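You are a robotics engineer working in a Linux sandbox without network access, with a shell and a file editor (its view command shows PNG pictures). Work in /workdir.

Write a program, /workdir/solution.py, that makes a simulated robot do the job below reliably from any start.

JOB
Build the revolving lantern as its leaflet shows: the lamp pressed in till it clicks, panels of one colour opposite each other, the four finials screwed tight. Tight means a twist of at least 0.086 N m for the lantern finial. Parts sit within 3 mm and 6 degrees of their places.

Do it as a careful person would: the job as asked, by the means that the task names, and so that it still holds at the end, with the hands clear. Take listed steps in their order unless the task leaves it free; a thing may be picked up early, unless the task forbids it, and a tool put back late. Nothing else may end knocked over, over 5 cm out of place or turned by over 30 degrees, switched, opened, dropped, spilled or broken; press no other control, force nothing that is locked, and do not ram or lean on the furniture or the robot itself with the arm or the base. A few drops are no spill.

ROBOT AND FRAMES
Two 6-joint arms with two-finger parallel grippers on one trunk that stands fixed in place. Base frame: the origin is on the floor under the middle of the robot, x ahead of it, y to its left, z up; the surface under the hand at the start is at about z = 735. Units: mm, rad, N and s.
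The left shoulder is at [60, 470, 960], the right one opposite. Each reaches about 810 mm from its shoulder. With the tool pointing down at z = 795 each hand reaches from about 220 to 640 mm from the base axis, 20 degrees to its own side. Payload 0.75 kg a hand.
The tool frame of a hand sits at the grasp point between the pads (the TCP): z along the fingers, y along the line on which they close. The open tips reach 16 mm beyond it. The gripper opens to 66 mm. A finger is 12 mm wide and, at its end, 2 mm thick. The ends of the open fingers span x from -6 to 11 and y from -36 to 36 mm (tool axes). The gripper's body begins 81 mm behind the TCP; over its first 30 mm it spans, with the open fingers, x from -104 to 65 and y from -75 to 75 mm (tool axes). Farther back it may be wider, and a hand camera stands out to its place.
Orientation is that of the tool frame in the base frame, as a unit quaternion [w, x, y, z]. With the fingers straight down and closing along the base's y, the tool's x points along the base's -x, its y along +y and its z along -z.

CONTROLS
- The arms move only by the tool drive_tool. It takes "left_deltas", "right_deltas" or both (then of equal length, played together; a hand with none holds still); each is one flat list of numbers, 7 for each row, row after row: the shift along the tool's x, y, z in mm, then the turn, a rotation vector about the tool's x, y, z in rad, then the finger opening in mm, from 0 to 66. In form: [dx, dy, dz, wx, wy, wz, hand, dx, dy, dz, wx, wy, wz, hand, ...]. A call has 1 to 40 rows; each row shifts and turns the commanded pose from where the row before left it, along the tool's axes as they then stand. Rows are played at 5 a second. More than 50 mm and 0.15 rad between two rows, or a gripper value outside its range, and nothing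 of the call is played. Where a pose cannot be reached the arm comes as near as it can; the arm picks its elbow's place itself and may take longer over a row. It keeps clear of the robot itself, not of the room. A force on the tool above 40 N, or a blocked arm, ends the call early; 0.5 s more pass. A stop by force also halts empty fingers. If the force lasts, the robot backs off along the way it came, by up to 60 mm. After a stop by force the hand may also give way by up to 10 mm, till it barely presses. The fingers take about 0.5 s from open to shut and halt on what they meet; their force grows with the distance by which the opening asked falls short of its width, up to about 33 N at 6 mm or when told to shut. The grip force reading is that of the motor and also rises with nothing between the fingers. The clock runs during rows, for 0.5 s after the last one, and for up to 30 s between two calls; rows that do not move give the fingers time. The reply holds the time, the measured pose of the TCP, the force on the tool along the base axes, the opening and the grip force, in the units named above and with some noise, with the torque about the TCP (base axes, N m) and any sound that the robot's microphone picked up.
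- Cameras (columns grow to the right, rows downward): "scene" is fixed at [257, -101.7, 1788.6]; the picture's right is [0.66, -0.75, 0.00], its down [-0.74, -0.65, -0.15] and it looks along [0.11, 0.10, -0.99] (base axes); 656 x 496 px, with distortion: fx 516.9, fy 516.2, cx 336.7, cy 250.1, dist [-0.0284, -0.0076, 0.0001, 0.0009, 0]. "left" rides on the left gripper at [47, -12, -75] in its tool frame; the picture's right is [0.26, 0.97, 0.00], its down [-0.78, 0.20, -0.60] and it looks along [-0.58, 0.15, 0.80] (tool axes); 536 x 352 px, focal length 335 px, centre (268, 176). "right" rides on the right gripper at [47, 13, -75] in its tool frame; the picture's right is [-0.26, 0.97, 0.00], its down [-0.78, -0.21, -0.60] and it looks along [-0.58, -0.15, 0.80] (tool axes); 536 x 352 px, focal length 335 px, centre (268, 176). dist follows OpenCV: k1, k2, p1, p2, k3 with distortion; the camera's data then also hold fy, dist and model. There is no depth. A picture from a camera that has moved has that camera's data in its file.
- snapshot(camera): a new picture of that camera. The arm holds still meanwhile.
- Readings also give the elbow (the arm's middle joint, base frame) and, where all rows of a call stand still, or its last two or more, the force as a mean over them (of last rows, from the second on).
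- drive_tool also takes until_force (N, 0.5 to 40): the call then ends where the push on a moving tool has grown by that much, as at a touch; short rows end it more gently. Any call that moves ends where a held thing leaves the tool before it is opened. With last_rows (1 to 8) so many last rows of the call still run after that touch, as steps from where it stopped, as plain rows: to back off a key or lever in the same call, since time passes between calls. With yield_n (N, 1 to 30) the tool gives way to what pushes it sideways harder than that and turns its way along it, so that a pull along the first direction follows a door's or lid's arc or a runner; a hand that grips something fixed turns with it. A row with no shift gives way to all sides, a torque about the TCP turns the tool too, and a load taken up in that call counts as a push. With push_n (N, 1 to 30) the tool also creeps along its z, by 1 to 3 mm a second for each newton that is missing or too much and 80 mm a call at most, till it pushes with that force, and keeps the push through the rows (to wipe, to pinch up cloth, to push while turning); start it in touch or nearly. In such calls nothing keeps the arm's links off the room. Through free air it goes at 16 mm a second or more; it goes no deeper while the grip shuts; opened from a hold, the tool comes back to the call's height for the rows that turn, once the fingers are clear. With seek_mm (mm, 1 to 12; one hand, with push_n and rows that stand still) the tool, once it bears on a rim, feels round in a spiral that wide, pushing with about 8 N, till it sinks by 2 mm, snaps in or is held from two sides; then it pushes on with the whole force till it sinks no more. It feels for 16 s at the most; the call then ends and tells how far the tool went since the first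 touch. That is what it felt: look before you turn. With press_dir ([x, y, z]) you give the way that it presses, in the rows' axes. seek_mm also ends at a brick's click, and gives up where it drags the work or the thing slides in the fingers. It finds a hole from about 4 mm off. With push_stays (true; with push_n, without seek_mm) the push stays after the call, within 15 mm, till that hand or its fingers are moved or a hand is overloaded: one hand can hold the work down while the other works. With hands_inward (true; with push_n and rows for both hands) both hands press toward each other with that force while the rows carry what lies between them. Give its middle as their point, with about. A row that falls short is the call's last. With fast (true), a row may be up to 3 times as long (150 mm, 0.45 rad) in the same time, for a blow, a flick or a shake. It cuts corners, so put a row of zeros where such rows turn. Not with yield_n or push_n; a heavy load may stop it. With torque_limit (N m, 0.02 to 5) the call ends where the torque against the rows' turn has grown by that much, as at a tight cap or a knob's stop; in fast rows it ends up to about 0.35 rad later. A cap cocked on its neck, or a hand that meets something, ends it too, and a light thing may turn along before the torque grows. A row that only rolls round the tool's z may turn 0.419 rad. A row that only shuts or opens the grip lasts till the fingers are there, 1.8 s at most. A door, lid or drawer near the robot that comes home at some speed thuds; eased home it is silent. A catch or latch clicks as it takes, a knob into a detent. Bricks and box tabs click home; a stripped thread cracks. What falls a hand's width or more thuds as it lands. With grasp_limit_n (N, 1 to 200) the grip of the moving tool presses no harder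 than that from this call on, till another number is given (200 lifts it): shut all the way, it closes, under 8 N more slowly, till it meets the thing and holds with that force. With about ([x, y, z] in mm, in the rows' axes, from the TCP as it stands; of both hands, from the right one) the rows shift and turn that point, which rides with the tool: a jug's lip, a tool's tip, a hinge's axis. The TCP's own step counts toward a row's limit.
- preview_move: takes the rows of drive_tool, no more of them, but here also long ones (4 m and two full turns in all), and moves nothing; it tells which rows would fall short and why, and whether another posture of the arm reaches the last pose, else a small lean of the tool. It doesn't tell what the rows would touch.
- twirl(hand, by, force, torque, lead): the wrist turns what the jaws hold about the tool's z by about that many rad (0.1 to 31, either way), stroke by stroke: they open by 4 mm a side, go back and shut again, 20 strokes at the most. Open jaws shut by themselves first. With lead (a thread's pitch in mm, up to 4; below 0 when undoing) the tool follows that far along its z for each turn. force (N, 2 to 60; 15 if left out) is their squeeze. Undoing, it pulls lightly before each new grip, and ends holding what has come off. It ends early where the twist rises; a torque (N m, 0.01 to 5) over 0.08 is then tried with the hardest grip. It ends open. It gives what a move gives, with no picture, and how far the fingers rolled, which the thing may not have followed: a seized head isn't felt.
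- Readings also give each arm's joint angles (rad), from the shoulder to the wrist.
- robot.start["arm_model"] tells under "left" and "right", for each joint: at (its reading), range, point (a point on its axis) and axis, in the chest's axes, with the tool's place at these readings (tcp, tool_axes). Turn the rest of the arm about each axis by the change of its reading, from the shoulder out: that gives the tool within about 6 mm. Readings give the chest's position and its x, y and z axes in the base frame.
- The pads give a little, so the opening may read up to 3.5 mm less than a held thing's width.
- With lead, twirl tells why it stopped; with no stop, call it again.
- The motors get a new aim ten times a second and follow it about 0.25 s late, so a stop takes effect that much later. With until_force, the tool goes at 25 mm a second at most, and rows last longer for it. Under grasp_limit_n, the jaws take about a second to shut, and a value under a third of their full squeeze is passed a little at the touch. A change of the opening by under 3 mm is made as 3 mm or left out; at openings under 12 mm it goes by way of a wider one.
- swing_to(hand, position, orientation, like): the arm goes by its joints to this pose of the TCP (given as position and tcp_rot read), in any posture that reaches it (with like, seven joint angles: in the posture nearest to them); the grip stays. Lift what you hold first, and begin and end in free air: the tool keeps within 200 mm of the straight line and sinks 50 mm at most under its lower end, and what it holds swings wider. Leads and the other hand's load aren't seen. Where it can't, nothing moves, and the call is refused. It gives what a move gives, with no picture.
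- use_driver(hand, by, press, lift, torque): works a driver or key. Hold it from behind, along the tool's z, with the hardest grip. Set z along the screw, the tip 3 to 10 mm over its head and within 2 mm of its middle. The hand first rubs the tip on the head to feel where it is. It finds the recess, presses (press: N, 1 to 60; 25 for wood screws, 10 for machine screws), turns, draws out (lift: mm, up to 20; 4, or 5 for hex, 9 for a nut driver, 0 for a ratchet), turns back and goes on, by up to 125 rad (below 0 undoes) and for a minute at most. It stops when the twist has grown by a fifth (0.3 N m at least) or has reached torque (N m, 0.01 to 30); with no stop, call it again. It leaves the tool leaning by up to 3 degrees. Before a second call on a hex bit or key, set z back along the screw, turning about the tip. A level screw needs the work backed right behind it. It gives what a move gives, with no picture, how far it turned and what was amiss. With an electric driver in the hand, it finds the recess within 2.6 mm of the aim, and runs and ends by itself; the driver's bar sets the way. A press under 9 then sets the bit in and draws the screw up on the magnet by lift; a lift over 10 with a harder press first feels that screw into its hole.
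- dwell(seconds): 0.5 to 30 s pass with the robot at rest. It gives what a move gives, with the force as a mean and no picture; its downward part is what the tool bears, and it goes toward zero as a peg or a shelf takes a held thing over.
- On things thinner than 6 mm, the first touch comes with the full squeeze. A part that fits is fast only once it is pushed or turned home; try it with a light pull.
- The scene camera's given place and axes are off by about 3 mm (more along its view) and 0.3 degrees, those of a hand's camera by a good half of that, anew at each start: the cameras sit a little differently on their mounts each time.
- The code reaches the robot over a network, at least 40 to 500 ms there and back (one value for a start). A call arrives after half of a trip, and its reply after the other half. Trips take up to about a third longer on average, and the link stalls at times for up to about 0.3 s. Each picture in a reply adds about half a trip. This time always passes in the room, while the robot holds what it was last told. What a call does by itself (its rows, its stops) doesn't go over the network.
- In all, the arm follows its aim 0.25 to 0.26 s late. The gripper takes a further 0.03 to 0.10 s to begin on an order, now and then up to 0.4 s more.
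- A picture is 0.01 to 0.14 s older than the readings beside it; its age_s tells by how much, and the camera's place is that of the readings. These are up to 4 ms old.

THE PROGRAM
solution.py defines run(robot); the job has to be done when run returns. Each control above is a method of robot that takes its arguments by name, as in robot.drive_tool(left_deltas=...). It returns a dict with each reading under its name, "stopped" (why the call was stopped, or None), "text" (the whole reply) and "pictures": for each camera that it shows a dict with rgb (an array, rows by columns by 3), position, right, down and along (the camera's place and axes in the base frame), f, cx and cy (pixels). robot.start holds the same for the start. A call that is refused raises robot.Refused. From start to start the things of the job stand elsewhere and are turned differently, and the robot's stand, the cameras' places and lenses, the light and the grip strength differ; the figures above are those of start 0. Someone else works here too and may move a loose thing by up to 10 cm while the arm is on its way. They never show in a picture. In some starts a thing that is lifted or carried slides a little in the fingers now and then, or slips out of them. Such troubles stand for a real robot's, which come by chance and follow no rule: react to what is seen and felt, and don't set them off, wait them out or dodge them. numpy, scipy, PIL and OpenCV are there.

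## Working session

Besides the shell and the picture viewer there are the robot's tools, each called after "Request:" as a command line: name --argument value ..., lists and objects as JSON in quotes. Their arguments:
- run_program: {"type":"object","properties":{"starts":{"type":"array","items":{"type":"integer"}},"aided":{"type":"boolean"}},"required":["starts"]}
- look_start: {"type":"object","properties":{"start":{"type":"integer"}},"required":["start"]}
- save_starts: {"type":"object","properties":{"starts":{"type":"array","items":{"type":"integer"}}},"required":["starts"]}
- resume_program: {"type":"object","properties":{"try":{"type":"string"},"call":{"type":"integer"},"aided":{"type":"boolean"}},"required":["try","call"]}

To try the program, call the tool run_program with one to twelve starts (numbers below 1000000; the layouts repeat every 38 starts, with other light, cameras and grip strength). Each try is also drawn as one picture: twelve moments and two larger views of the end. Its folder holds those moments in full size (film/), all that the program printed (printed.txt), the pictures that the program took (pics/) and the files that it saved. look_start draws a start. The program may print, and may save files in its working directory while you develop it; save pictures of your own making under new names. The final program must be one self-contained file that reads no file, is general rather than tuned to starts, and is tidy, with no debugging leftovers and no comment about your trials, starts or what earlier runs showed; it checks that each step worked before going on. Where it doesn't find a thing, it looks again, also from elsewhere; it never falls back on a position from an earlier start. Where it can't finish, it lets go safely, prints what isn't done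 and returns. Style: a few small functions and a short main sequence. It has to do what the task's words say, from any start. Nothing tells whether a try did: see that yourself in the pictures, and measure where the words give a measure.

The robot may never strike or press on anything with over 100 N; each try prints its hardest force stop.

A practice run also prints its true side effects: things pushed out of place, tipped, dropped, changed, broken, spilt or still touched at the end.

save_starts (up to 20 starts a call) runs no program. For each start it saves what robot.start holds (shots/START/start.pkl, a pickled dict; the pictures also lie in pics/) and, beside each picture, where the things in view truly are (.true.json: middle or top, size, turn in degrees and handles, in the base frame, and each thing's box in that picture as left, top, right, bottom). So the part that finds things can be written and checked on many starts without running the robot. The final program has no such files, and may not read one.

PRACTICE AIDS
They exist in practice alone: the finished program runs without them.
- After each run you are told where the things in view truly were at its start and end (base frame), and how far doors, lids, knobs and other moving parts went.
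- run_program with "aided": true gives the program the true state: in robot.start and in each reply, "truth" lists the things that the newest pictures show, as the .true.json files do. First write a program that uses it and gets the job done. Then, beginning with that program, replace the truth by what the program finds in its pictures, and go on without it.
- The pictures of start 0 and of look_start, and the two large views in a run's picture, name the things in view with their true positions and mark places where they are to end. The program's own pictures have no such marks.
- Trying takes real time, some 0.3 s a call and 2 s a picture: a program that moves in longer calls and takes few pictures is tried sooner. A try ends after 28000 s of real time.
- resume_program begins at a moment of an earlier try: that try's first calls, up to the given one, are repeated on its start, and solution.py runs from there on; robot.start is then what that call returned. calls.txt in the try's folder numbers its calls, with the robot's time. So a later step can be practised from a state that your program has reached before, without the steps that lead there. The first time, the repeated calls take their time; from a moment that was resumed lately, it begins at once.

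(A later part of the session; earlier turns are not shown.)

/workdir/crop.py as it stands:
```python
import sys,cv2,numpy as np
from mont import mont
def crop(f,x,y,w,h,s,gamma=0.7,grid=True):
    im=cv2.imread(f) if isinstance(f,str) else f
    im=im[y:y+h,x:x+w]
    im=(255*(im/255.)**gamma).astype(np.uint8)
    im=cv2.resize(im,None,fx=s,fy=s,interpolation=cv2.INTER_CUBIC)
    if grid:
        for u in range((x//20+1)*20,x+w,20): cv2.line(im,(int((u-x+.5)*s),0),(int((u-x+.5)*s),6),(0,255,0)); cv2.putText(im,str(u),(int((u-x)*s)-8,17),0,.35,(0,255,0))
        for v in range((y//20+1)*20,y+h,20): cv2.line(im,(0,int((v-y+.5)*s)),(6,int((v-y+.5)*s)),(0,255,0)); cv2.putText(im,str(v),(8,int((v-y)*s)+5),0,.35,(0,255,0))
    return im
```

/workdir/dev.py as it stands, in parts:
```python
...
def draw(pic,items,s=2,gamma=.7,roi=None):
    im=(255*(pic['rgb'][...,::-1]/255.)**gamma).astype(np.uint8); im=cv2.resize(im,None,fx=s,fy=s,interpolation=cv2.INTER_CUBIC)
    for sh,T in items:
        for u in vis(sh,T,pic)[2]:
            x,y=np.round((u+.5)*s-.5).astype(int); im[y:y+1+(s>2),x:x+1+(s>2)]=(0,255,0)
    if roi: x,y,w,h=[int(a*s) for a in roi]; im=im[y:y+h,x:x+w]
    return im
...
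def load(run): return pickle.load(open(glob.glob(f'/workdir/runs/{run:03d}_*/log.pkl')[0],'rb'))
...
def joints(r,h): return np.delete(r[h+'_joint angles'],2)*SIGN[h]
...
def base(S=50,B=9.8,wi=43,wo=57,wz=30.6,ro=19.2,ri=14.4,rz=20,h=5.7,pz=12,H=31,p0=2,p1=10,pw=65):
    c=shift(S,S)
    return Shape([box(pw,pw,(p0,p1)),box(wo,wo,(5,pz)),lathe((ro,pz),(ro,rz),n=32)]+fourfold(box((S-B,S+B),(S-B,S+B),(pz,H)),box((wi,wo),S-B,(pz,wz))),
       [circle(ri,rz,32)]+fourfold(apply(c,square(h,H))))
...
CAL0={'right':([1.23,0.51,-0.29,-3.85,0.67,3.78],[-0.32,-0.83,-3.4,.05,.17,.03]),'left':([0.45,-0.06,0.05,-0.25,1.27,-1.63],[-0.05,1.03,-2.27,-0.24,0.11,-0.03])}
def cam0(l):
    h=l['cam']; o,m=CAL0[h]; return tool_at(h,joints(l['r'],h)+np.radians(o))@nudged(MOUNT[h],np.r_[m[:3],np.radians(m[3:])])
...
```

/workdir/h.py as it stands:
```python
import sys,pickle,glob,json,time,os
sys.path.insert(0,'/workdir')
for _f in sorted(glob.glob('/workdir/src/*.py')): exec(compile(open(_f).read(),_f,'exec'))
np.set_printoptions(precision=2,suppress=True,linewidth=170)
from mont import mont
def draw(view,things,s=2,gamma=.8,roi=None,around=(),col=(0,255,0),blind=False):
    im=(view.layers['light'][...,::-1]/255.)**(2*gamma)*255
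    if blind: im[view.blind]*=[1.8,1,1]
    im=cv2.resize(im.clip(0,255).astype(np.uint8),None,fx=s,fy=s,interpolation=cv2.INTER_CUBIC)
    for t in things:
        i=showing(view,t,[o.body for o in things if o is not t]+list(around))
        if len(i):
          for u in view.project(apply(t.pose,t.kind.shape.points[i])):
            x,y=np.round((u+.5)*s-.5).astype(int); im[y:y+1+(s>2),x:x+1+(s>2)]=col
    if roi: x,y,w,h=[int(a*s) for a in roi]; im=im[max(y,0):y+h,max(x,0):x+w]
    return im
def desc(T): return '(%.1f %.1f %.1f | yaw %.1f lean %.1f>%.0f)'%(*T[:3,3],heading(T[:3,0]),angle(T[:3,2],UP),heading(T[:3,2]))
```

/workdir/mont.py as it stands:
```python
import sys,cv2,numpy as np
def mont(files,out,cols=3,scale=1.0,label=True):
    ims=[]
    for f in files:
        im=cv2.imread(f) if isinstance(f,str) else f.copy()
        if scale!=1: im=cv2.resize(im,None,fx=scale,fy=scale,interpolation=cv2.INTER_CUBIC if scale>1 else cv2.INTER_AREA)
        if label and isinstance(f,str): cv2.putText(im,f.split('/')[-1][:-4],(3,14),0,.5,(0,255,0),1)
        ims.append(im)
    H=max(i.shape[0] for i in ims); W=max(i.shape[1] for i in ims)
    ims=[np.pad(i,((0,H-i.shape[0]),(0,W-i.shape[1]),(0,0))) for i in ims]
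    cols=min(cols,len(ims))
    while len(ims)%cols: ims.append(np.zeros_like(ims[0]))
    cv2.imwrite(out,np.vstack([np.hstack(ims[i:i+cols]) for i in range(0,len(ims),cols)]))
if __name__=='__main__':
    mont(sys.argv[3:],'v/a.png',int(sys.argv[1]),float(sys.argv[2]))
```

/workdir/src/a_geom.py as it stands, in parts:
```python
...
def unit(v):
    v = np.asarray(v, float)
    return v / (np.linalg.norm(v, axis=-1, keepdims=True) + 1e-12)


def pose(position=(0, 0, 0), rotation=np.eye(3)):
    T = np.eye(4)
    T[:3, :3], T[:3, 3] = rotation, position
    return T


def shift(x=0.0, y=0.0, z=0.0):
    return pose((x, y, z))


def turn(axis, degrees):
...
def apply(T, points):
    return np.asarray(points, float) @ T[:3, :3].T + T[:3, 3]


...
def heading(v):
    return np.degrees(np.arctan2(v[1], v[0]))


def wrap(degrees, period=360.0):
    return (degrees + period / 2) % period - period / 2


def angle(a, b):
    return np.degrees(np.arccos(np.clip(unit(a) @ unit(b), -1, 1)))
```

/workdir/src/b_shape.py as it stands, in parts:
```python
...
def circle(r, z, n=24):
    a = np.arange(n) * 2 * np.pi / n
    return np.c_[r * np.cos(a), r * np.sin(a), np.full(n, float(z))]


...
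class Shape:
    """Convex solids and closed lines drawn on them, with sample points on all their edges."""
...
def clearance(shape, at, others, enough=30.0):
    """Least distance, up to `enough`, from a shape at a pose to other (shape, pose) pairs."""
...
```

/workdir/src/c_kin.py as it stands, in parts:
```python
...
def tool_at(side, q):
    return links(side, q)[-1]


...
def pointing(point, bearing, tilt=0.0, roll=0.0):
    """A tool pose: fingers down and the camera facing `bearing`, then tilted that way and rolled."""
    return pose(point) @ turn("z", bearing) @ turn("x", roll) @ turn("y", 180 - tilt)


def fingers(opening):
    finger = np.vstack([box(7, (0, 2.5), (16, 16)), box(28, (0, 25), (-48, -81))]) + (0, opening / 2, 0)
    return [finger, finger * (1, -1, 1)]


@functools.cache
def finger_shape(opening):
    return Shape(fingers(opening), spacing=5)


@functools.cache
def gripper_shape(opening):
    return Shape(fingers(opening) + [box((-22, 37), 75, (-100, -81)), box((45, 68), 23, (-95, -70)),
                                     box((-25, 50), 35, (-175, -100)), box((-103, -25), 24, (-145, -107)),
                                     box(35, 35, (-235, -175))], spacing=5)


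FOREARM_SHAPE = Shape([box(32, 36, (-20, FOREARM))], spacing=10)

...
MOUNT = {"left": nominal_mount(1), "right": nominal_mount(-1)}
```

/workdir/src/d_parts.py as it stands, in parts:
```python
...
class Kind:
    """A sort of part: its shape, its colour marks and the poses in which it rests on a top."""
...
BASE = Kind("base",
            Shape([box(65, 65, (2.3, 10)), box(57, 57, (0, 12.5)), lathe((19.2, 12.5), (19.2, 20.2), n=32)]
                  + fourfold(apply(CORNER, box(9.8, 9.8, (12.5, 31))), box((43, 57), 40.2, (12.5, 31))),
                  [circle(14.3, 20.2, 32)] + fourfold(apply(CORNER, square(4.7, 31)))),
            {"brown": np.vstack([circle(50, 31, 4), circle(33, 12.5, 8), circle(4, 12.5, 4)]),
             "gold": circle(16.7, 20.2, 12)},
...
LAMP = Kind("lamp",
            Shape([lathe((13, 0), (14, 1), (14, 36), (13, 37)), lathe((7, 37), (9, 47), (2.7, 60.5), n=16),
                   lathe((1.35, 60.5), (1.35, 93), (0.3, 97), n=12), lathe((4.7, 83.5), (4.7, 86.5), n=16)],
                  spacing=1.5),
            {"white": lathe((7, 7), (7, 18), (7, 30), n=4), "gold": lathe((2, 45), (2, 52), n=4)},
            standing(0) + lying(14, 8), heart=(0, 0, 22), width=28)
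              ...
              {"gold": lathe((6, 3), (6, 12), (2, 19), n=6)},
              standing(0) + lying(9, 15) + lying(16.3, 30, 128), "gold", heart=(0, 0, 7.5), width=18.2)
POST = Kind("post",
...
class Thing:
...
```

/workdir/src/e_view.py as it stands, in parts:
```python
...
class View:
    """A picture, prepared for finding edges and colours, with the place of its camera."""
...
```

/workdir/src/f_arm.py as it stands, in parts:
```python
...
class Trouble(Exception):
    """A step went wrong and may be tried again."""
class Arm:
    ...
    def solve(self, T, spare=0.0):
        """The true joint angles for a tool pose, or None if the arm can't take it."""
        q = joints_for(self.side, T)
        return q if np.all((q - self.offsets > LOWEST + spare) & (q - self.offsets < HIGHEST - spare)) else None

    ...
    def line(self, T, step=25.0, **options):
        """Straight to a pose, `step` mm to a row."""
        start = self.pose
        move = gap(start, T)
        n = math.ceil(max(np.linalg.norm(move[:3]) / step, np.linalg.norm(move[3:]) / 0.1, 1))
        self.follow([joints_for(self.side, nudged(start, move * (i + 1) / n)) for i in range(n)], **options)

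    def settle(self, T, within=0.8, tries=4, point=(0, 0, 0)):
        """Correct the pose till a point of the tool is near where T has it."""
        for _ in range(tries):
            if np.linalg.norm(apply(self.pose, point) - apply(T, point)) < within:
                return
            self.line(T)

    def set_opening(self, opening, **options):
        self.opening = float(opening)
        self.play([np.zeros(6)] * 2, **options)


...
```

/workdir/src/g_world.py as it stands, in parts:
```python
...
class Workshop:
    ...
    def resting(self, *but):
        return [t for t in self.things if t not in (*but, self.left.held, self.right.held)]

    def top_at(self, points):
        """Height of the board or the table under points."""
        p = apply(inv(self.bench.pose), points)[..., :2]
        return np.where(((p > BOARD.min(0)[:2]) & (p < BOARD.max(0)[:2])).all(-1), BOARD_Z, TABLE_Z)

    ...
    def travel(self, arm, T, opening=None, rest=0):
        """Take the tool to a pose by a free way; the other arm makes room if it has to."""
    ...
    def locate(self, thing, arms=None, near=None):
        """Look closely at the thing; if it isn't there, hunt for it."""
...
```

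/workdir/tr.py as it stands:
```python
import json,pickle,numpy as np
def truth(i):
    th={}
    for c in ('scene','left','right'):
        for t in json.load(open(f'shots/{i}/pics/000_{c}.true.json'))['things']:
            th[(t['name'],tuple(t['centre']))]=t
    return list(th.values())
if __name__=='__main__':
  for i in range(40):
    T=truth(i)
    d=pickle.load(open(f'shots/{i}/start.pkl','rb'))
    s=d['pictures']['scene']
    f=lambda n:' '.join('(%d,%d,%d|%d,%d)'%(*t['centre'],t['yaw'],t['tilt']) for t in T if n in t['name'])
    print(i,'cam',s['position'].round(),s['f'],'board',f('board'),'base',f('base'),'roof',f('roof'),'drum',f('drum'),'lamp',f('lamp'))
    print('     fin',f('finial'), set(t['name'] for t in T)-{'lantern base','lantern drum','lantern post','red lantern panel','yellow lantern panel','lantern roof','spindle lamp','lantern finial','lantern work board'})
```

Request:
run_program --starts '[3]'

```text
start 3: the program ran to its end; ended at 67 s after 31 calls; force stops 0; side effects: none; picture: runs/011_start3/film.png
truly, at the start (base frame, mm): lantern base middle [504.0, -116.0, 759.0], turned 3.0 degrees; lantern drum middle [311.0, -127.0, 775.0], turned -42.0 degrees; lantern post middle [355.0, 194.0, 815.0], turned -90.0 degrees; lantern post middle [355.0, 144.0, 815.0], turned -90.0 degrees; lantern post middle [355.0, 94.0, 815.0], turned -90.0 degrees; lantern post middle [356.0, 44.0, 815.0], turned -90.0 degrees; red lantern panel middle [458.0, 135.0, 795.0], turned -90.0 degrees; yellow lantern panel middle [554.0, 136.0, 795.0], turned -90.0 degrees; red lantern panel middle [506.0, 136.0, 795.0], turned -90.0 degrees; yellow lantern panel middle [602.0, 136.0, 795.0], turned -90.0 degrees; lantern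 roof middle [590.0, -302.0, 760.0], turned 37.0 degrees; spindle lamp middle [405.0, -53.0, 758.0], turned -150.0 degrees; lantern finial middle [319.0, -9.0, 753.0], turned 115.0 degrees; lantern finial middle [425.0, 64.0, 753.0], turned 127.0 degrees; lantern finial middle [334.0, -309.0, 753.0], turned -89.0 degrees; lantern finial middle [435.0, -360.0, 744.0], turned -146.0 degrees
truly, at the end (base frame, mm): lantern base middle [504.0, -116.0, 759.0], turned 3.0 degrees; lantern drum middle [311.0, -127.0, 775.0], turned -42.0 degrees; lantern post middle [355.0, 194.0, 815.0], turned -90.0 degrees; lantern post middle [355.0, 144.0, 815.0], turned -90.0 degrees; lantern post middle [355.0, 94.0, 815.0], turned -90.0 degrees; lantern post middle [356.0, 44.0, 815.0], turned -90.0 degrees; red lantern panel middle [458.0, 135.0, 795.0], turned -90.0 degrees; yellow lantern panel middle [554.0, 136.0, 795.0], turned -90.0 degrees; red lantern panel middle [506.0, 136.0, 795.0], turned -90.0 degrees; yellow lantern panel middle [602.0, 136.0, 795.0], turned -90.0 degrees; lantern roof middle [590.0, -302.0, 760.0], turned 37.0 degrees; spindle lamp middle [405.0, -53.0, 758.0], turned -150.0 degrees; lantern finial middle [319.0, -9.0, 753.0], turned 115.0 degrees; lantern finial middle [425.0, 64.0, 753.0], turned 127.0 degrees; lantern finial middle [334.0, -309.0, 753.0], turned -89.0 degrees; lantern finial middle [435.0, -360.0, 744.0], turned -146.0 degrees
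1]
   [24 52s] drive_tool {"right joints allow a turn about the tool's z of": [3.142, -2.967]}
[25 52s]   search v11 base 0.79 0.39 0.38 0.37 (503.2 -111.3 744.0 | yaw 4.0 lean 0.0>0)
[25 52s]   fit v[11] base 0.90 (503.8 -110.4 743.9 | yaw 4.2 lean 0.7>-118) d[ 0.4  0.7 -0.1]
[25 52s] cal (504.0 -112.7 744.0 | yaw 4.0 lean 0.0>-163) [0.7 2.  1.6 1.  0.9 1.1 0.8 1.3 1.5 1. ]
   [26 56s] drive_tool {"right joints allow a turn about the tool's z of": [1.92, -4.014]}
[27 56s]   search v12 base 0.78 0.44 0.42 0.41 (502.9 -112.7 744.0 | yaw 4.0 lean 0.0>0)
[27 56s]   fit v[12] base 0.94 (503.3 -113.0 744.1 | yaw 4.0 lean 0.4>124) d[ 0.3 -0.2  0.1]
[27 56s] cal (504.1 -112.7 744.1 | yaw 3.9 lean 0.1>163) [0.7 2.  1.6 1.  0.9 1.1 0.9 1.7 1.3 1.1 1.3]
   [28 62s] drive_tool {"right joints allow a turn about the tool's z of": [0.524, -5.585]}
[29 62s]   search v13 base 0.77 0.35 0.34 0.34 (504.1 -112.7 744.1 | yaw 3.9 lean 0.0>0)
[29 62s]   fit v[13] base 0.90 (504.1 -113.1 744.4 | yaw 3.8 lean 0.6>75) d[ 0.  -0.2  0.3]
[29 62s] cal (504.1 -112.6 744.1 | yaw 3.9 lean 0.1>147) [0.6 2.  1.7 1.1 1.  1.1 1.  1.7 1.3 1.  1.3 1.5]
   [30 67s] drive_tool {"right joints allow a turn about the tool's z of": [2.967, -2.967]}
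[30 67s] True [-4.72 11.57  0.1 ]
[30 67s] [ 1.37 -0.52  0.55 -2.23  1.28 -0.1 ] [ 3.83  0.72 -0.85  0.16 -0.14 -0.01]
[30 67s] [-0.61  0.03 -0.4   3.14  0.1   1.14] [-1.29  0.12 -2.03  0.09  0.1   0.  ]
[31 67s]   search v14 roof 0.74 0.38 0.36 0.35 (590.1 -295.7 744.0 | yaw 36.0 lean 0.0>0)
[31 67s]   search v14 drum 0.49 0.42 0.33 0.33 (312.6 -117.3 744.0 | yaw 0.0 lean 0.0>0)
[31 67s]   search v14 lamp 0.64 0.36 0.34 0.33 (451.0 -21.0 758.0 | yaw -152.0 lean 90.0>-152)
[31 67s]   search v14 finial 0.84 0.82 0.82 0.78 (333.1 -4.7 753.0 | yaw 165.0 lean 90.0>165)
[31 67s] base [ 504.12 -112.63  766.1 ] (504.1 -112.6 744.1 | yaw 3.9 lean 0.1>147)
[31 67s] roof [ 590.13 -295.67  769.  ] (590.1 -295.7 744.0 | yaw 36.0 lean 0.0>0)
[31 67s] drum [ 312.61 -117.27  790.  ] (312.6 -117.3 744.0 | yaw 0.0 lean 0.0>0)
[31 67s] lamp [431.54 -31.37 758.  ] (451.0 -21.0 758.0 | yaw -152.0 lean 90.0>-152)
[31 67s] finial [325.82  -2.73 753.  ] (333.1 -4.7 753.0 | yaw 165.0 lean 90.0>165)
[31 67s] finial [ 334.63 -297.87  753.  ] (334.6 -290.4 753.0 | yaw -90.0 lean 90.0>-90)
[31 67s] finial [427.14  69.95 755.68] (427.1 64.0 760.3 | yaw -90.0 lean 128.0>90)
[31 67s] finial [ 438.62 -356.69  744.  ] (443.9 -362.0 744.0 | yaw 135.0 lean 90.0>135)
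[31 67s] SAVED survey
```

```bash
cd /workdir && cat > src/i_handle.py <<'E'


# ---------------------------------------------------------------- taking things up and putting them down

SITE_Y = -175.0


@dataclass
class Grasp:
    cost: float
    arm: Arm
    tool: np.ndarray
    opening: float
    grip: np.ndarray


def pinches(thing):
    """Points at which to pinch a thing, with the bearing of the fingers' faces there; None if any will do."""
    if thing.kind is BASE:
        walls = [thing.pose @ turn("z", a) for a in (0, 90, 180, 270)]
        return [(apply(T, (s, 50, 22)), heading(T[:3, 0]), abs(s) / 30) for T in walls for s in (0, -18, 18)]
    return [(thing.heart, None if thing.upright else heading(thing.pose[:3, 2]), 0)]


def postures(thing, tilts, skews, rolls):
    """(cost, pinch point, bearing, skew, tilt, roll) for the ways to take the thing, the plainest first."""
    options = []
    for point, facing, cost in pinches(thing):
        ways = [(b, 0) for b in range(0, 360, 15)] if facing is None else \
            itertools.product((facing, facing + 180), skews)
        for (bearing, skew), tilt, roll in itertools.product(ways, tilts, rolls):
            options.append((cost + abs(skew) / 20 + abs(tilt) / 45 + abs(roll) / 12, point, bearing, skew, tilt, roll))
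    return sorted(options, key=lambda o: o[0])


def grasps(shop, thing, arms, tilts, skews=(0,), rolls=(0,)):
    """The grasps that an arm can reach by a free approach, the plainest first."""
    obstacles, kind = shop.obstacles(thing), thing.kind
    for cost, point, bearing, skew, tilt, roll in postures(thing, tilts, skews, rolls):
        frame = pointing(point, bearing + skew, tilt, roll)
        opening = min(66, round(kind.width + 13 + abs(skew) / 5))
        tips = apply(frame, box(7, opening / 2 + 2.5, (16, 16)))
        short = max(0, (shop.top_at(tips) + 2.5 - tips[:, 2]).max() / -frame[2, 2])
        for arm, back in itertools.product(arms, (max(short, 6), 13)):
            tool = frame @ shift(z=-back)
            way = [arm.solve(tool @ shift(z=-d), 0.01) for d in (0, 25, 50, 75)]
            if short < 13.1 and all(q is not None for q in way) and fits(shop, arm, way, opening, obstacles, thing):
                straight = pointing(point, bearing, tilt, roll) @ shift(z=-back)
                yield Grasp(cost + (back == 13) / 2, arm, tool, opening, inv(straight) @ thing.pose)
                break


def fits(shop, arm, way, opening, obstacles, thing=None):
    """Whether the gripper is clear in each posture; only its tips may come close to a top or to the thing."""
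    for q in way:
        T = tool_at(arm.side, q)
        if clearance(gripper_shape(opening), T, obstacles, 5) < 1.5 \
                or clearance(gripper_shape(opening), T, obstacles[2:], 5) < 4 \
                or clearance(gripper_shape(opening), T @ shift(z=-2), obstacles[:2], 5) < 1.5 \
                or thing and clearance(gripper_shape(opening), T, [thing.body], 5) < 1:
            return False
    return True


def site(shop):
    """Where the lantern is built: on the board, close to the right arm and in view of the left."""
    front = apply(shop.bench.pose, (BOARD[0, 0] + 85, -230, 0))
    return shift(max(front[0], 335), front[1], BOARD_Z)


def free_spots(shop, thing, keep_site):
    """Level spots with room round them for the thing."""
    def girth(t):
        return {BASE: 92, ROOF: 92, DRUM: 27, PANEL: 47}.get(t.kind, 15 if t.upright else 1.5 * t.kind.shape.radius)

    grid = [(x, y, 0) for x in range(-45, 290, 25) for y in range(-680, 120, 25)]
    spots = apply(shop.bench.pose, grid)
    spots[:, 2] = shop.top_at(spots)
    r = girth(thing)
    free = (np.ptp(shop.top_at(spots[:, None] + circle(r + 14, 0, 8)), axis=1) == 0) & (np.array(grid)[:, 0] > r - 65)
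    for other in shop.resting(thing):
        free &= np.linalg.norm((spots - other.heart)[:, :2], axis=1) > r + girth(other) + 45
    if keep_site:
        free &= np.linalg.norm((spots - site(shop)[:3, 3])[:, :2], axis=1) > r + 125
    return spots[free]


def landing(shop, thing, grasp, attitude, spots):
    """The best pose in which the grasp can set the thing down at one of the spots, with its cost."""
    arm, options = grasp.arm, []
    toward = (SHOULDER["right"] - spots) * (1, 1, 0)
    far = np.linalg.norm(toward, axis=1)
    for yaw in range(0, 360, 15):
        T = turn("z", yaw) @ attitude
        T = shift(*-apply(T, thing.kind.heart)[:2], -apply(T, thing.kind.shape.corners)[:, 2].min()) @ T
        wrist = apply(T @ inv(grasp.grip), (0, 0, -HAND)) + spots - SHOULDER[arm.side]
        cost = np.abs(far - 390) / 60 + (arm is shop.right) * np.abs(spots[:, 1] + 480) / 150
        if angle(T[:3, 2], UP) > 45:
            cost += 1 - unit(toward) @ T[:3, 2]
        options += [(c, pose(s) @ T) for c, s, w in zip(cost, spots, wrist) if np.linalg.norm(w) < 595]
    obstacles = shop.obstacles(thing)
    for cost, T in sorted(options, key=lambda o: o[0])[:400]:
        tool = T @ inv(grasp.grip)
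        way = [arm.solve(P, 0.02) for P in (tool, shift(z=45) @ tool, tool @ shift(z=-35), tool @ shift(z=-70))]
        if all(q is not None for q in way) and fits(shop, arm, way, grasp.opening, obstacles) \
                and clearance(thing.kind.shape, shift(z=30) @ T, obstacles[1:]) > 20:
            return cost, T
    return None


def plan_standing_up(shop, thing):
    """A grasp at half a right angle from which the right arm can set the lying thing on its foot."""
    spots = free_spots(shop, thing, True)
    for grasp in grasps(shop, thing, [shop.right], (45, -45, 38, -38, 7, -7)):
        if abs(angle(grasp.tool[:3, 2], -thing.pose[:3, 2]) - 45) < 9:
            goal = landing(shop, thing, grasp, np.eye(4), spots)
            if goal:
                return grasp, goal[1]
    return None


def plan_fetching(shop, thing):
    """Any grasp, and a spot handier for the right arm."""
    skews = (0, 15, -15, 30, -30, 45, -45) + ((60, -60, 75, -75, 90) if thing.kind is FINIAL else ())
    for arm in (shop.right, shop.left):
        plans, spots = [], free_spots(shop, thing, arm is shop.right)
        for grasp in itertools.islice(grasps(shop, thing, [arm], (0, 15, -15, 30, -30, 45, -45, 60), skews,
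                                             (0, 12, -12, 24, -24)), 30):
            attitude = np.eye(4) if thing.upright else turn("y", 90)
            goal = landing(shop, thing, grasp, attitude, spots)
            if goal:
                plans.append((grasp.cost + goal[0], grasp, goal[1]))
            if len(plans) == (1 if arm is shop.right else 12):
                break
        if plans:
            return min(plans, key=lambda plan: plan[0])[1:]
    raise Trouble(f"no way to take the {thing.kind.name}")


def close_on(arm, thing):
    arm.set_opening(0, grasp_limit_n=thing.kind.squeeze)
    return thing.kind.width - 4.5 < arm.width < thing.kind.width + 8 and arm.width > 0.8


def pick(shop, thing, grasp):
    arm, before = grasp.arm, grasp.tool @ shift(z=-70)
    shop.travel(arm, before, grasp.opening)
    try:
        arm.line(grasp.tool @ shift(z=-12))
        arm.line(grasp.tool, step=6)
        arm.settle(grasp.tool, 1.3, 2)
        if not close_on(arm, thing):
            raise Trouble(f"the fingers missed the {thing.kind.name}")
    except Trouble:
        arm.set_opening(grasp.opening)
        arm.line(before)
        raise
    slip = inv(arm.pose) @ grasp.tool[:, 3]
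    arm.held, arm.grip = thing, shift(slip[0], 0, slip[2]) @ grasp.grip


def let_go(arm, opening, back=70):
    arm.held = None
    arm.set_opening(opening)
    arm.line(arm.pose @ shift(z=-back))


def put_down(shop, arm, T, opening):
    tool = T @ inv(arm.grip)
    shop.travel(arm, shift(z=45) @ tool)
    arm.line(shift(z=8) @ tool)
    arm.line(shift(z=-0.5) @ tool, step=4, trust=0)
    thing = arm.held
    let_go(arm, opening)
    thing.pose = T


def carry(shop, thing, grasp, goal):
    pick(shop, thing, grasp)
    grasp.arm.line(grasp.arm.pose @ shift(z=-70), step=15)
    put_down(shop, grasp.arm, goal, grasp.opening)


def plumb_grasp(shop, thing):
    return next(grasps(shop, thing, [shop.right], (0,)), None) if thing.upright else None


def in_the_way(shop, thing):
    return clearance(BASE.shape, site(shop), [thing.body], 60) < 50


def next_move(shop, thing):
    """The carry that brings the thing closer to standing within the right arm's reach; None once it does."""
    if thing.upright:
        handy = angle(thing.pose[:3, 2], UP) < 4 and plumb_grasp(shop, thing) and not in_the_way(shop, thing)
        return None if handy else plan_fetching(shop, thing)
    return plan_standing_up(shop, thing) or plan_fetching(shop, thing)


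def make_handy(shop, thing):
    """Stand the thing up where the right hand can take it from straight above."""
    for _ in range(6):
        shop.locate(thing)
        move = next_move(shop, thing)
        if move is None:
            return
        carry(shop, thing, *move)
    raise Trouble(f"the {thing.kind.name} didn't come to stand")


def plan_base_move(shop, base):
    for grasp in grasps(shop, base, [shop.right], (0, 15, 30, -15, 45, -30), (0, 15, -15, 30, -30)):
        for yaw in sorted(range(0, 360, 90), key=lambda a: abs(wrap(a - heading(base.pose[:3, 0])))):
            goal = site(shop) @ turn("z", yaw)
            way = [shop.right.solve(shift(z=up) @ goal @ inv(grasp.grip), 0.02) for up in (0, 45)]
            if all(q is not None for q in way) and fits(shop, shop.right, way, grasp.opening, shop.obstacles(base)):
                return grasp, goal
    raise Trouble("no way to take the base")
E
cat > t3.py <<'E'
from h import *
from tr import truth
class R:
    start=pickle.load(open('shots/0/start.pkl','rb'))
def world(i):
    shop=Workshop(R); TT=truth(i)
    P=sorted([t['centre'] for t in TT if 'post' in t['name']],key=lambda c:c[1]); Q=sorted([t['centre'] for t in TT if 'panel' in t['name']])
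    yaw=np.median([t['yaw'] for t in TT if 'panel' in t['name']])+90
    B=shift(Q[-1][0],Q[-1][1],744)@turn('z',yaw)@shift(-246.5,-90.2); shop.bench=Thing(BENCH,B)
    shop.things=[Thing(POST,B@T) for T in POST_HOLDERS]+[Thing(PANEL,B@T) for T in PANEL_HOLDERS]
    for k in (BASE,ROOF,DRUM,LAMP,FINIAL):
        for t in TT:
            if t['name'].endswith(k.name):
                tilt=t['tilt'] if t['tilt']>45 else 0
                T=pose(t['centre'])@turn('z',t['yaw'])@turn('y',90 if 70<tilt<100 else tilt)@pose(-k.shape.middle); th=Thing(k,T)
                th.pose=shift(z=shop.top_at(apply(T,k.shape.corners)).max()-apply(T,k.shape.corners)[:,2].min())@T; shop.things.append(th)
    return shop
if __name__=='__main__':
  for i in list(map(int,sys.argv[1:])) or range(38):
    shop=world(i); out=[]; t0=time.time()
    for t in sorted(shop.things[9:],key=lambda t:np.linalg.norm(t.heart-SHOULDER['right'])):
        o=t.kind.name[0]
        try:
            for n in range(5):
                m=next_move(shop,t)
                if m is None: break
                o+=' %s%.1f'%(m[0].arm.side[0].upper(),m[0].cost); t.pose=m[1]
            else: o+=' LOOP'
        except Trouble as e: o+=' FAIL'
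        out.append(o)
    try: out.append('base %.1f'%plan_base_move(shop,shop.things[8])[0].cost)
    except Trouble: out.append('base FAIL')
    print(i,' | '.join(out),'%.0fs'%(time.time()-t0),flush=True)
E
python - <<'E'
import sys; sys.path.insert(0,'/workdir')
from tr import truth
import os; os.chdir('/workdir')
print([t for t in truth(0) if 'lamp' in t['name'] or 'finial' in t['name']])
E
timeout 550 python t3.py 0 3 6 13
```

```text
[{'name': 'spindle lamp', 'centre': [371.0, 122.0, 758.0], 'size': [28.0, 28.0, 97.0], 'yaw': -115.0, 'tilt': 90, 'foot_top_z': [744.0, 772.0]}, {'name': 'lantern finial', 'centre': [350.0, -174.0, 753.0], 'size': [19.0, 19.0, 25.0], 'yaw': 50.0, 'tilt': 90, 'foot_top_z': [744.0, 763.0], 'box': [240, 49, 263, 70]}, {'name': 'lantern finial', 'centre': [617.0, -156.0, 753.0], 'size': [19.0, 19.0, 25.0], 'yaw': 111.0, 'tilt': 90, 'foot_top_z': [744.0, 763.0], 'box': [308, 203, 325, 217]}, {'name': 'lantern finial', 'centre': [614.0, -111.0, 753.0], 'size': [19.0, 19.0, 25.0], 'yaw': 147.0, 'tilt': 90, 'foot_top_z': [744.0, 763.0], 'box': [339, 196, 353, 212]}]
0 d R0.0 | f R0.0 R0.0 R0.0 R0.0 R0.0 LOOP | r | f R1.0 R0.0 R0.0 R0.0 R0.0 LOOP | f R2.2 R0.0 R0.0 R0.0 R0.0 LOOP | l FAIL | base 0.5 3s
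3 f R0.0 R0.0 R0.0 R0.0 R0.0 LOOP | f R0.0 R0.0 R0.0 R0.0 R0.0 LOOP | d R0.0 | f R0.0 R0.0 R0.0 R0.0 R0.0 LOOP | r | l R2.8 R0.0 R0.0 R0.0 R0.0 LOOP | f R2.2 R0.0 R0.0 R0.0 R0.0 LOOP | base 0.5 4s
6 f R0.0 R0.0 R0.0 R0.0 R0.0 LOOP | r R0.0 | f R0.0 R0.0 R0.0 R0.0 R0.0 LOOP | f R0.8 R0.0 R0.0 R0.0 R0.0 LOOP | f R3.7 R0.0 R0.0 R0.0 R0.0 LOOP | l FAIL | d L1.5 R0.0 | base 0.5 6s
13 d R0.0 | f R0.0 R0.0 R0.0 R0.0 R0.0 LOOP | f R0.0 R0.0 R0.0 R0.0 R0.0 LOOP | f R0.0 R0.0 R0.0 R0.0 R0.0 LOOP | l R1.0 R0.8 R0.3 | r R0.3 R0.3 R0.3 R0.3 R0.3 LOOP | f FAIL | base 1.5 3s
```

```bash
cd /workdir && cat > g12.py <<'E'
from h import *
import dev
L=dev.load(6); ims=[]
for k in range(40,47):
    l=L[k]; c=l['cam']; o='left' if c=='right' else 'right'
    if c=='scene': continue
    v=View(l['pic'],dev.cam0(l)); v.blind[:]=False
    T=tool_at(o,dev.joints(l['r'],o)+np.radians(dev.CAL0[o][0]))
    t=Thing(Kind('g',gripper_shape(round(l['r'][o+'_grip_width'])),{},[]),T)
    ims.append(draw(v,[t],2,gamma=.5)[:,130:950]); print(k,c)
mont(ims[:4],'v/a.png',2)
E
python g12.py
```

```text
41 right
43 right
45 right
46 right
```

View /workdir/v/a.png

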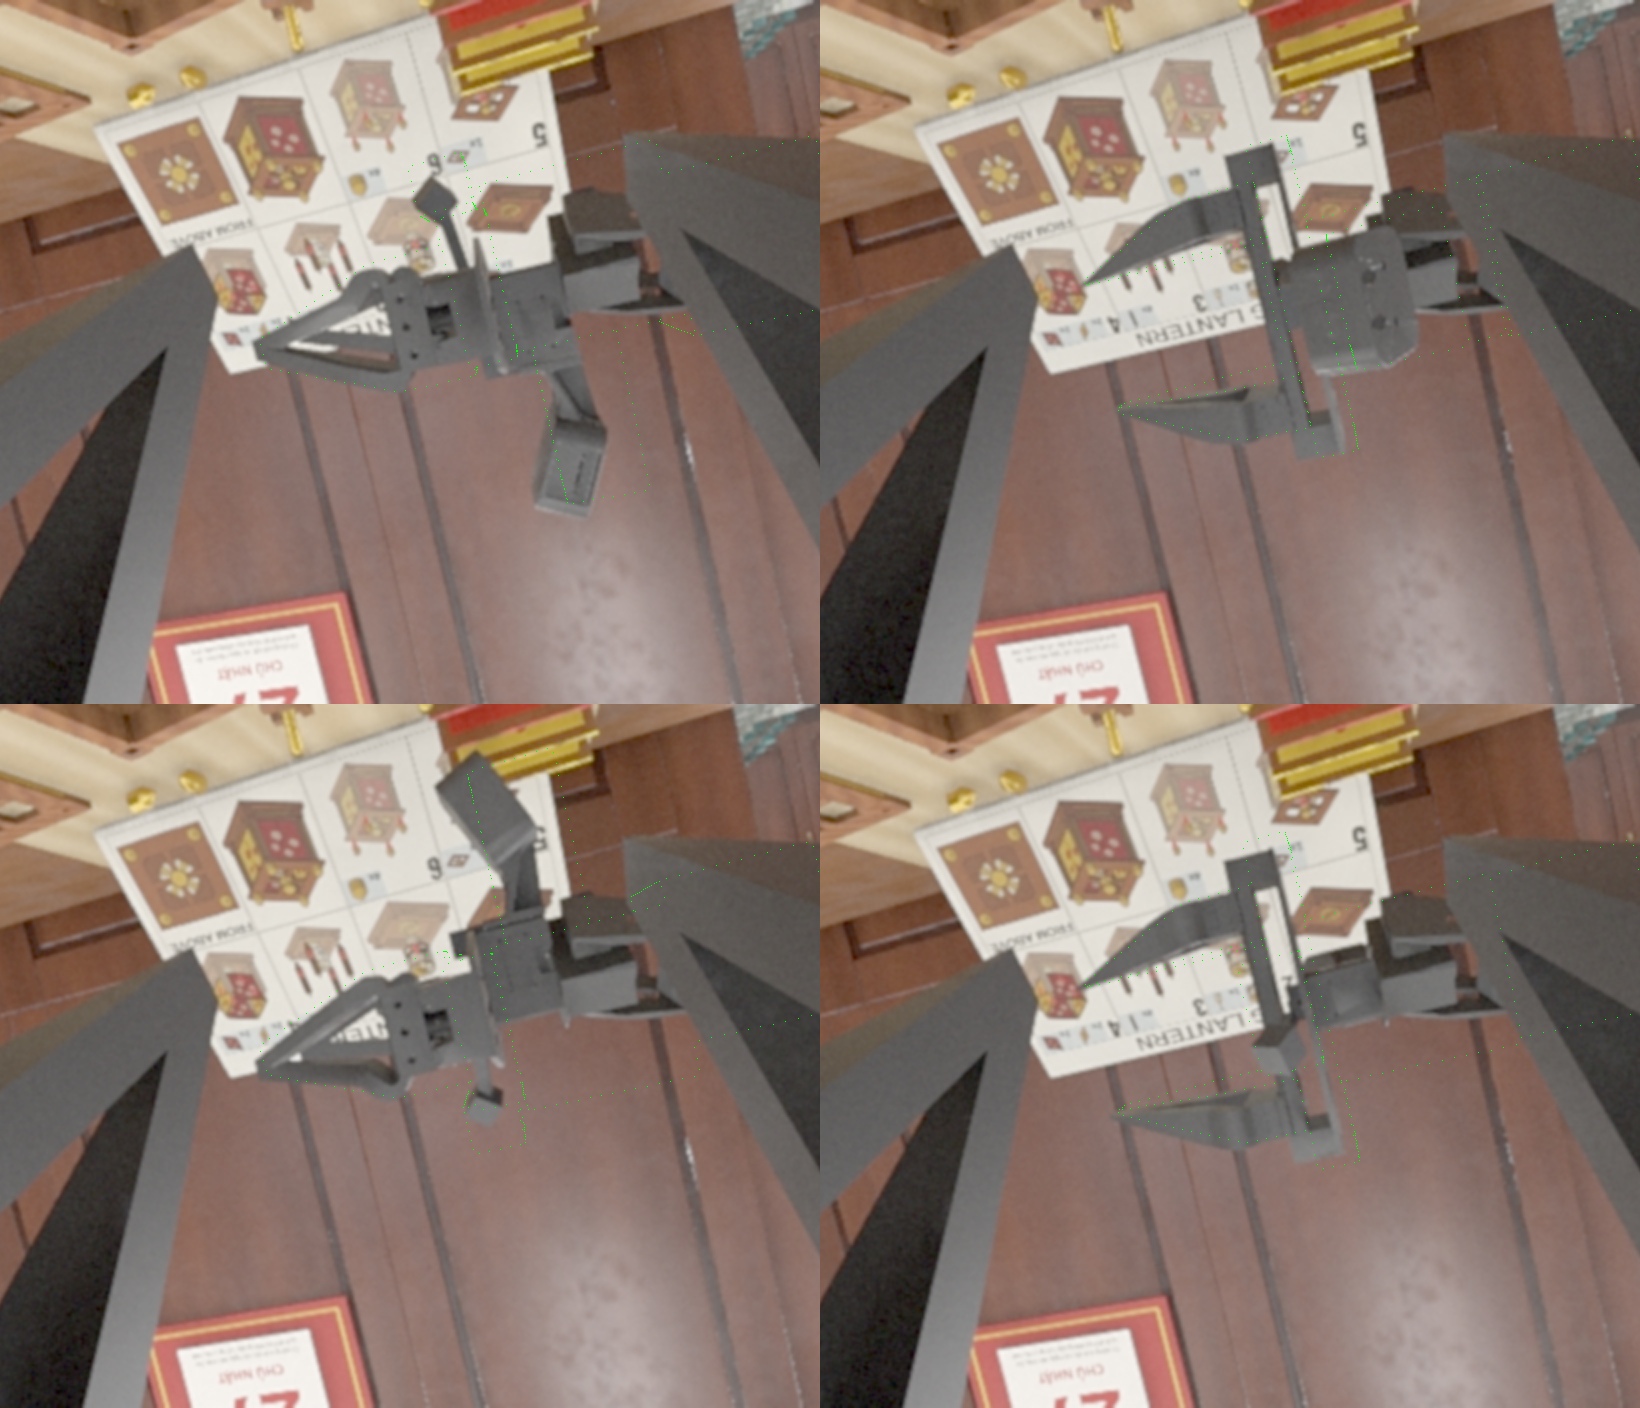

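```bash
cd /workdir && python - <<'E'
def sub(p,*pairs):
    s=open(p).read()
    for a,b in pairs:
        assert a in s,(p,a); s=s.replace(a,b)
    open(p,'w').write(s)
open('ed.py','w').write('''def sub(p,*pairs):
    p='/workdir/'+p; s=open(p).read()
    for a,b in pairs:
        assert a in s,(p,a); s=s.replace(a,b)
    open(p,'w').write(s)
def cut(p,a,b,new):
    p='/workdir/'+p; s=open(p).read(); i=s.index(a); j=s.index(b,i) if b else len(s)
    open(p,'w').write(s[:i]+new+s[j:])
''')
from ed import *
cut('src/c_kin.py','def fingers(','FOREARM_SHAPE','''def fingers(opening):
    finger = np.vstack([box(6.3, (0, 2.2), (16, 16)), box(27, (0, 25), (-46, -81))]) + (0, opening / 2, 0)
    return [finger, finger * (1, -1, 1)]


@functools.cache
def gripper_shape(side, opening):
    camera = box((20, 66), 11, (-97, -70)) + (0, MOUNT[side][1, 3], 0)
    return Shape(fingers(opening) + [camera, box(24, 75, (-101, -80)), box((-25, 37), 35, (-140, -98)),
                                     box((-104, -25), 24, (-145, -107)), box(40, 40, (-235, -140))], spacing=4)


''')
sub('src/f_arm.py',('gripper_shape(round','gripper_shape(self.side, round'))
sub('src/d_parts.py',('heart=(0, 0, 7.5)','heart=(0, 0, 9)'))
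cut('src/i_handle.py','def pinches(','def site(','''def pinches(thing):
    """Points at which to pinch a thing, the bearing of the fingers' faces there (None: any), and a cost."""
    if thing.kind is BASE:
        walls = [thing.pose @ turn("z", a) for a in (0, 90, 180, 270)]
        return [(apply(T, (s, 50, 22)), heading(T[:3, 0]), abs(s) / 30) for T in walls for s in (0, -18, 18)]
    if thing.upright:
        return [(thing.heart, None, 0)]
    along = thing.pose[:3, 2]
    return [(thing.heart + s * along, heading(along), abs(s) / 15) for s in ((0, -12, 9) if thing.kind is LAMP else (0,))]


def postures(thing, tilts, skews, rolls):
    """(cost, pinch point, bearing, skew, tilt, roll) for the ways to take the thing, the plainest first."""
    options = []
    for point, facing, cost in pinches(thing):
        ways = [(b, 0) for b in range(0, 360, 15)] if facing is None else \\
            itertools.product((facing, facing + 180), skews)
        for (bearing, skew), tilt, roll in itertools.product(ways, tilts, rolls):
            options.append((cost + abs(skew) / 20 + abs(tilt) / 45 + abs(roll) / 12, point, bearing, skew, tilt, roll))
    return sorted(options, key=lambda o: o[0])


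def grasps(shop, thing, arm, tilts, skews=(0,), rolls=(0,)):
    """The grasps that the arm can reach by a free approach, the plainest first."""
    obstacles, kind = shop.obstacles(thing), thing.kind
    for cost, point, bearing, skew, tilt, roll in postures(thing, tilts, skews, rolls):
        frame = pointing(point, bearing + skew, tilt, roll)
        opening = min(66, round(kind.width + 13 + abs(skew) / 5))
        tips = apply(frame, box(6.3, opening / 2 + 2.2, (16, 16)))
        short = (shop.top_at(tips) + 2 - tips[:, 2]).max() / -frame[2, 2]
        for back in (max(short, 6), 13) if short < 13 else ():
            tool = frame @ shift(z=-back)
            if fits(arm, [tool @ shift(z=-d) for d in (0, 23, 46, 70)], opening, obstacles, thing):
                straight = pointing(point, bearing, tilt, roll) @ shift(z=-back)
                yield Grasp(cost + (back == 13) / 2, arm, tool, opening, inv(straight) @ thing.pose)
                break


def fits(arm, poses, opening, obstacles, thing=None):
    """Whether the arm reaches each pose with its gripper clear; only its tips may come close to a top or the thing."""
    gripper = gripper_shape(arm.side, opening)
    return all(arm.solve(T, 0.01) is not None for T in poses) and all(
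        clearance(gripper, T, obstacles[2:], 5) > 4 and clearance(gripper, T, obstacles[:2], 5) > 1.2
        and (thing is None or clearance(gripper, T, [thing.body], 5) > 1) for T in poses)


''')
sub('src/i_handle.py',
('''        way = [arm.solve(P, 0.02) for P in (tool, shift(z=45) @ tool, tool @ shift(z=-35), tool @ shift(z=-70))]
        if all(q is not None for q in way) and fits(shop, arm, way, grasp.opening, obstacles) \\
''','''        if fits(arm, [tool, shift(z=45) @ tool, tool @ shift(z=-35), tool @ shift(z=-70)], grasp.opening, obstacles) \\
'''),
('[shop.right]','shop.right'),('thing, [arm], (0, 15, -15, 30, -30, 45, -45, 60)','thing, arm, (0, 15, -15, 30, -30, 45, -45, 55)'),
('(0, 15, -15, 30, -30, 45, -45) + (','(0, 10, -10, 20, -20, 32, -32, 45, -45) + ('),
('''            way = [shop.right.solve(shift(z=up) @ goal @ inv(grasp.grip), 0.02) for up in (0, 45)]
            if all(q is not None for q in way) and fits(shop, shop.right, way, grasp.opening, shop.obstacles(base)):
''','''            way = [shift(z=up) @ goal @ inv(grasp.grip) for up in (0, 45)]
            if fits(shop.right, way, grasp.opening, shop.obstacles(base)):
'''),('SITE_Y = -175.0\n\n\n',''))
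E
timeout 570 python t3.py
```

```text
0 d R0.0 | f R0.8 | r | f R1.0 R0.0 R0.0 R0.0 R0.0 LOOP | f R2.3 R0.0 R0.0 R0.0 R0.0 LOOP | l FAIL | base 0.5 3s
1 d | f R0.8 | r R0.0 | f R0.0 R0.0 R0.0 R0.0 R0.0 LOOP | f R0.0 R0.0 R0.0 R0.0 R0.0 LOOP | l FAIL | f R1.5 R0.8 | base 0.8 3s
2 f R0.8 | f R0.0 R0.8 | l R0.8 | f R3.0 R0.0 R0.0 R0.0 R0.0 LOOP | r R0.0 | f R0.0 R0.0 R0.0 R0.0 R0.0 LOOP | d | base 1.2 0s
3 f R0.8 | f R0.0 R0.8 | d R0.0 | f R0.3 R0.0 R0.0 R0.0 R0.0 LOOP | r | l R2.3 R0.8 | f R1.7 R0.0 R0.0 R0.0 R0.0 LOOP | base 0.5 1s
4 l R0.8 | f R0.8 | r R0.0 | f R0.8 | f R0.5 R0.0 R0.0 R0.0 R0.0 LOOP | d R0.3 R0.3 R0.3 R0.3 R0.3 LOOP | f R0.7 R0.7 R0.7 R0.7 R0.7 LOOP | base 1.2 0s
5 f R0.8 | l R0.8 | d R0.0 | f R0.8 | f R3.0 R0.0 R0.0 R0.0 R0.0 LOOP | f | r | base 0.8 0s
6 f R0.8 | r R0.0 | f R0.0 R0.0 R0.0 R0.0 R0.0 LOOP | f R0.8 | f R3.7 R0.8 | l FAIL | d L1.5 R0.0 | base 0.5 2s
7 f R0.8 | d R0.0 | f R0.0 R0.8 | l R1.5 | r FAIL | f R0.0 R0.0 R0.0 R0.0 R0.0 LOOP | f R0.8 | base 0.8 1s
8 f R0.0 R0.0 R0.0 R0.0 R0.0 LOOP | f R0.8 | r R0.0 | d | f R2.4 R0.8 | f FAIL | l FAIL | base 1.2 1s
9 d R0.0 | l R0.8 | f R0.0 R0.0 R0.0 R0.0 R0.0 LOOP | f R0.8 | r | f R0.0 R0.0 R0.0 R0.0 R0.0 LOOP | f R4.4 R0.0 R0.0 R0.0 R0.0 LOOP | base 0.5 1s
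10 f R0.0 R0.0 R0.0 R0.0 R0.0 LOOP | f R0.8 | f R0.0 R0.0 R0.0 R0.0 R0.0 LOOP | d R0.0 | f R0.8 | r | l FAIL | base 0.5 1s
11 f R0.8 | f R0.8 | d R0.0 | f R0.0 R0.8 | r | f R0.7 R0.0 R0.0 R0.0 R0.0 LOOP | l FAIL | base 0.8 1s
12 f R0.8 | f R0.8 | f R0.8 | f R1.0 | d R0.0 | r | l FAIL | base 0.5 1s
13 d R0.0 | f R0.0 R0.0 R0.0 R0.0 R0.0 LOOP | f R0.0 R0.0 R0.0 R0.0 R0.0 LOOP | f R0.0 R0.0 R0.0 R0.0 R0.0 LOOP | l R1.0 R0.8 R0.3 | r R0.3 R0.3 R0.3 R0.3 R0.3 LOOP | f FAIL | base 1.5 1s
14 f R0.8 | l R0.8 | f R0.8 | d R0.0 | f R0.7 R0.8 | r FAIL | f R1.3 | base 0.5 2s
15 f R4.8 R0.0 R0.0 R0.0 R0.0 LOOP | d R0.0 | f R0.0 R0.0 R0.0 R0.0 R0.0 LOOP | r R0.0 | f R0.0 R0.0 R0.0 R0.0 R0.0 LOOP | l FAIL | f FAIL | base 0.8 1s
16 f R0.5 R0.8 | f R0.0 R0.8 | d R0.0 | f R1.0 R1.0 | f R0.0 R0.0 R0.0 R0.0 R0.0 LOOP | r | l FAIL | base 1.2 1s
17 f R0.0 R0.0 R0.0 R0.0 R0.0 LOOP | f R0.8 | l R0.8 | f R0.8 | r | d R2.5 | f R0.7 R0.0 R0.0 R0.0 R0.0 LOOP | base 0.8 1s
18 f R0.8 | f R0.8 | d R0.0 | r FAIL | f R0.0 R0.0 R0.0 R0.0 R0.0 LOOP | f R1.5 R0.8 | l FAIL | base 0.5 2s
19 d R0.0 | f R0.5 R0.0 R0.0 R0.0 R0.0 LOOP | f R0.8 | f R0.8 | f R0.8 | r FAIL | l FAIL | base 1.2 2s
20 f R0.8 | f R0.0 R0.8 | d R0.0 | r R0.0 | f R0.8 R0.8 | f R2.0 R0.8 | l FAIL | base 0.5 1s
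21 f R0.8 | l R0.8 | f R0.0 R0.0 R0.0 R0.0 R0.0 LOOP | f R0.0 R0.0 R0.0 R0.0 R0.0 LOOP | r | f FAIL | d FAIL | base 0.5 1s
22 f R0.8 | d R0.0 | f R0.0 R0.8 | f R0.5 R0.0 R0.0 R0.0 R0.0 LOOP | r R0.3 | f FAIL | l FAIL | base 0.5 1s
23 d | f R0.0 R0.0 R0.0 R0.0 R0.0 LOOP | r R0.0 | f R0.8 R0.0 | l R0.7 R0.8 | f R0.5 R0.8 | f R0.0 R0.8 R0.0 | base 0.5 1s
24 l R0.0 R0.0 R0.0 R0.0 R0.0 LOOP | f R1.0 R0.8 | d R0.0 | f R0.0 R0.0 R0.0 R0.0 R0.0 LOOP | r R0.3 R0.3 R0.3 R0.3 R0.3 LOOP | f FAIL | f R4.0 R0.8 R0.0 | base 0.5 1s
25 f R0.8 | f R0.8 | f R0.8 | f R0.0 R0.0 R0.0 R0.0 R0.0 LOOP | l R0.0 R1.3 | d | r | base 0.8 0s
26 f R0.8 | f R0.0 R0.0 R0.0 R0.0 R0.0 LOOP | d R0.0 | r R0.0 | f R0.0 R0.0 R0.0 R0.0 R0.0 LOOP | f FAIL | l FAIL | base 0.8 3s
27 f R0.8 | f R0.8 | l R0.0 R0.0 R0.0 R0.0 R0.0 LOOP | f R0.8 | r | f R0.7 R0.0 R0.0 R0.0 R0.0 LOOP | d L0.3 R0.0 | base 1.2 1s
28 f R0.8 | f R0.0 R0.0 R0.0 R0.0 R0.0 LOOP | d R0.0 | r | f R0.0 R0.8 | f R0.3 R0.0 R0.0 R0.0 R0.0 LOOP | l FAIL | base 0.5 1s
29 f R0.8 | d R0.0 | f R0.8 | f R0.8 | f R0.8 R0.8 | r | l R3.0 R0.8 | base 0.5 1s
30 f R0.8 | d R0.0 | f R0.0 R0.0 R0.0 R0.0 R0.0 LOOP | f R0.0 R0.8 | f R0.8 | r R0.3 R0.3 R0.3 R0.3 R0.3 LOOP | l FAIL | base 1.2 1s
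31 f R0.0 R1.3 | l R1.9 | f R0.8 | d R0.0 | r R0.0 | f R0.5 R0.0 R0.0 R0.0 R0.0 LOOP | f R0.8 | base 0.5 0s
32 l R0.8 | f R0.0 R0.0 R0.0 R0.0 R0.0 LOOP | d R0.0 | r R0.0 | f R0.3 R0.8 R0.0 | f R0.3 R0.8 R0.0 | f R0.3 R0.8 R0.0 | base 1.2 0s
33 f R0.8 | f R0.0 R0.0 R0.0 R0.0 R0.0 LOOP | d R0.0 | r R0.0 | l FAIL | f R0.0 R0.0 R0.0 R0.0 R0.0 LOOP | f R0.7 R0.8 R0.0 | base 0.5 1s
34 f R0.8 | d R0.0 | f R0.0 R0.0 R0.0 R0.0 R0.0 LOOP | f R1.3 | f R0.8 | r R0.3 R0.3 R0.3 R0.3 R0.3 LOOP | l FAIL | base 0.5 3s
35 f R0.8 | f R0.8 | f R0.0 R0.0 R0.0 R0.0 R0.0 LOOP | d R0.0 | f R0.7 R0.0 R0.0 R0.0 R0.0 LOOP | r | l FAIL | base 0.5 3s
36 d R0.0 | f R0.0 R0.0 R0.0 R0.0 R0.0 LOOP | l R0.0 R0.8 | r R0.0 | f R0.3 R0.0 R0.0 R0.0 R0.0 LOOP | f R1.0 R0.0 R0.0 R0.0 R0.0 LOOP | f R3.2 R0.0 R0.8 | base 0.5 1s
37 f R0.8 | f R0.8 | d R0.0 | f R0.8 | f R0.3 R0.0 R0.0 R0.0 R0.0 LOOP | r R0.0 | l FAIL | base 0.5 1s
```

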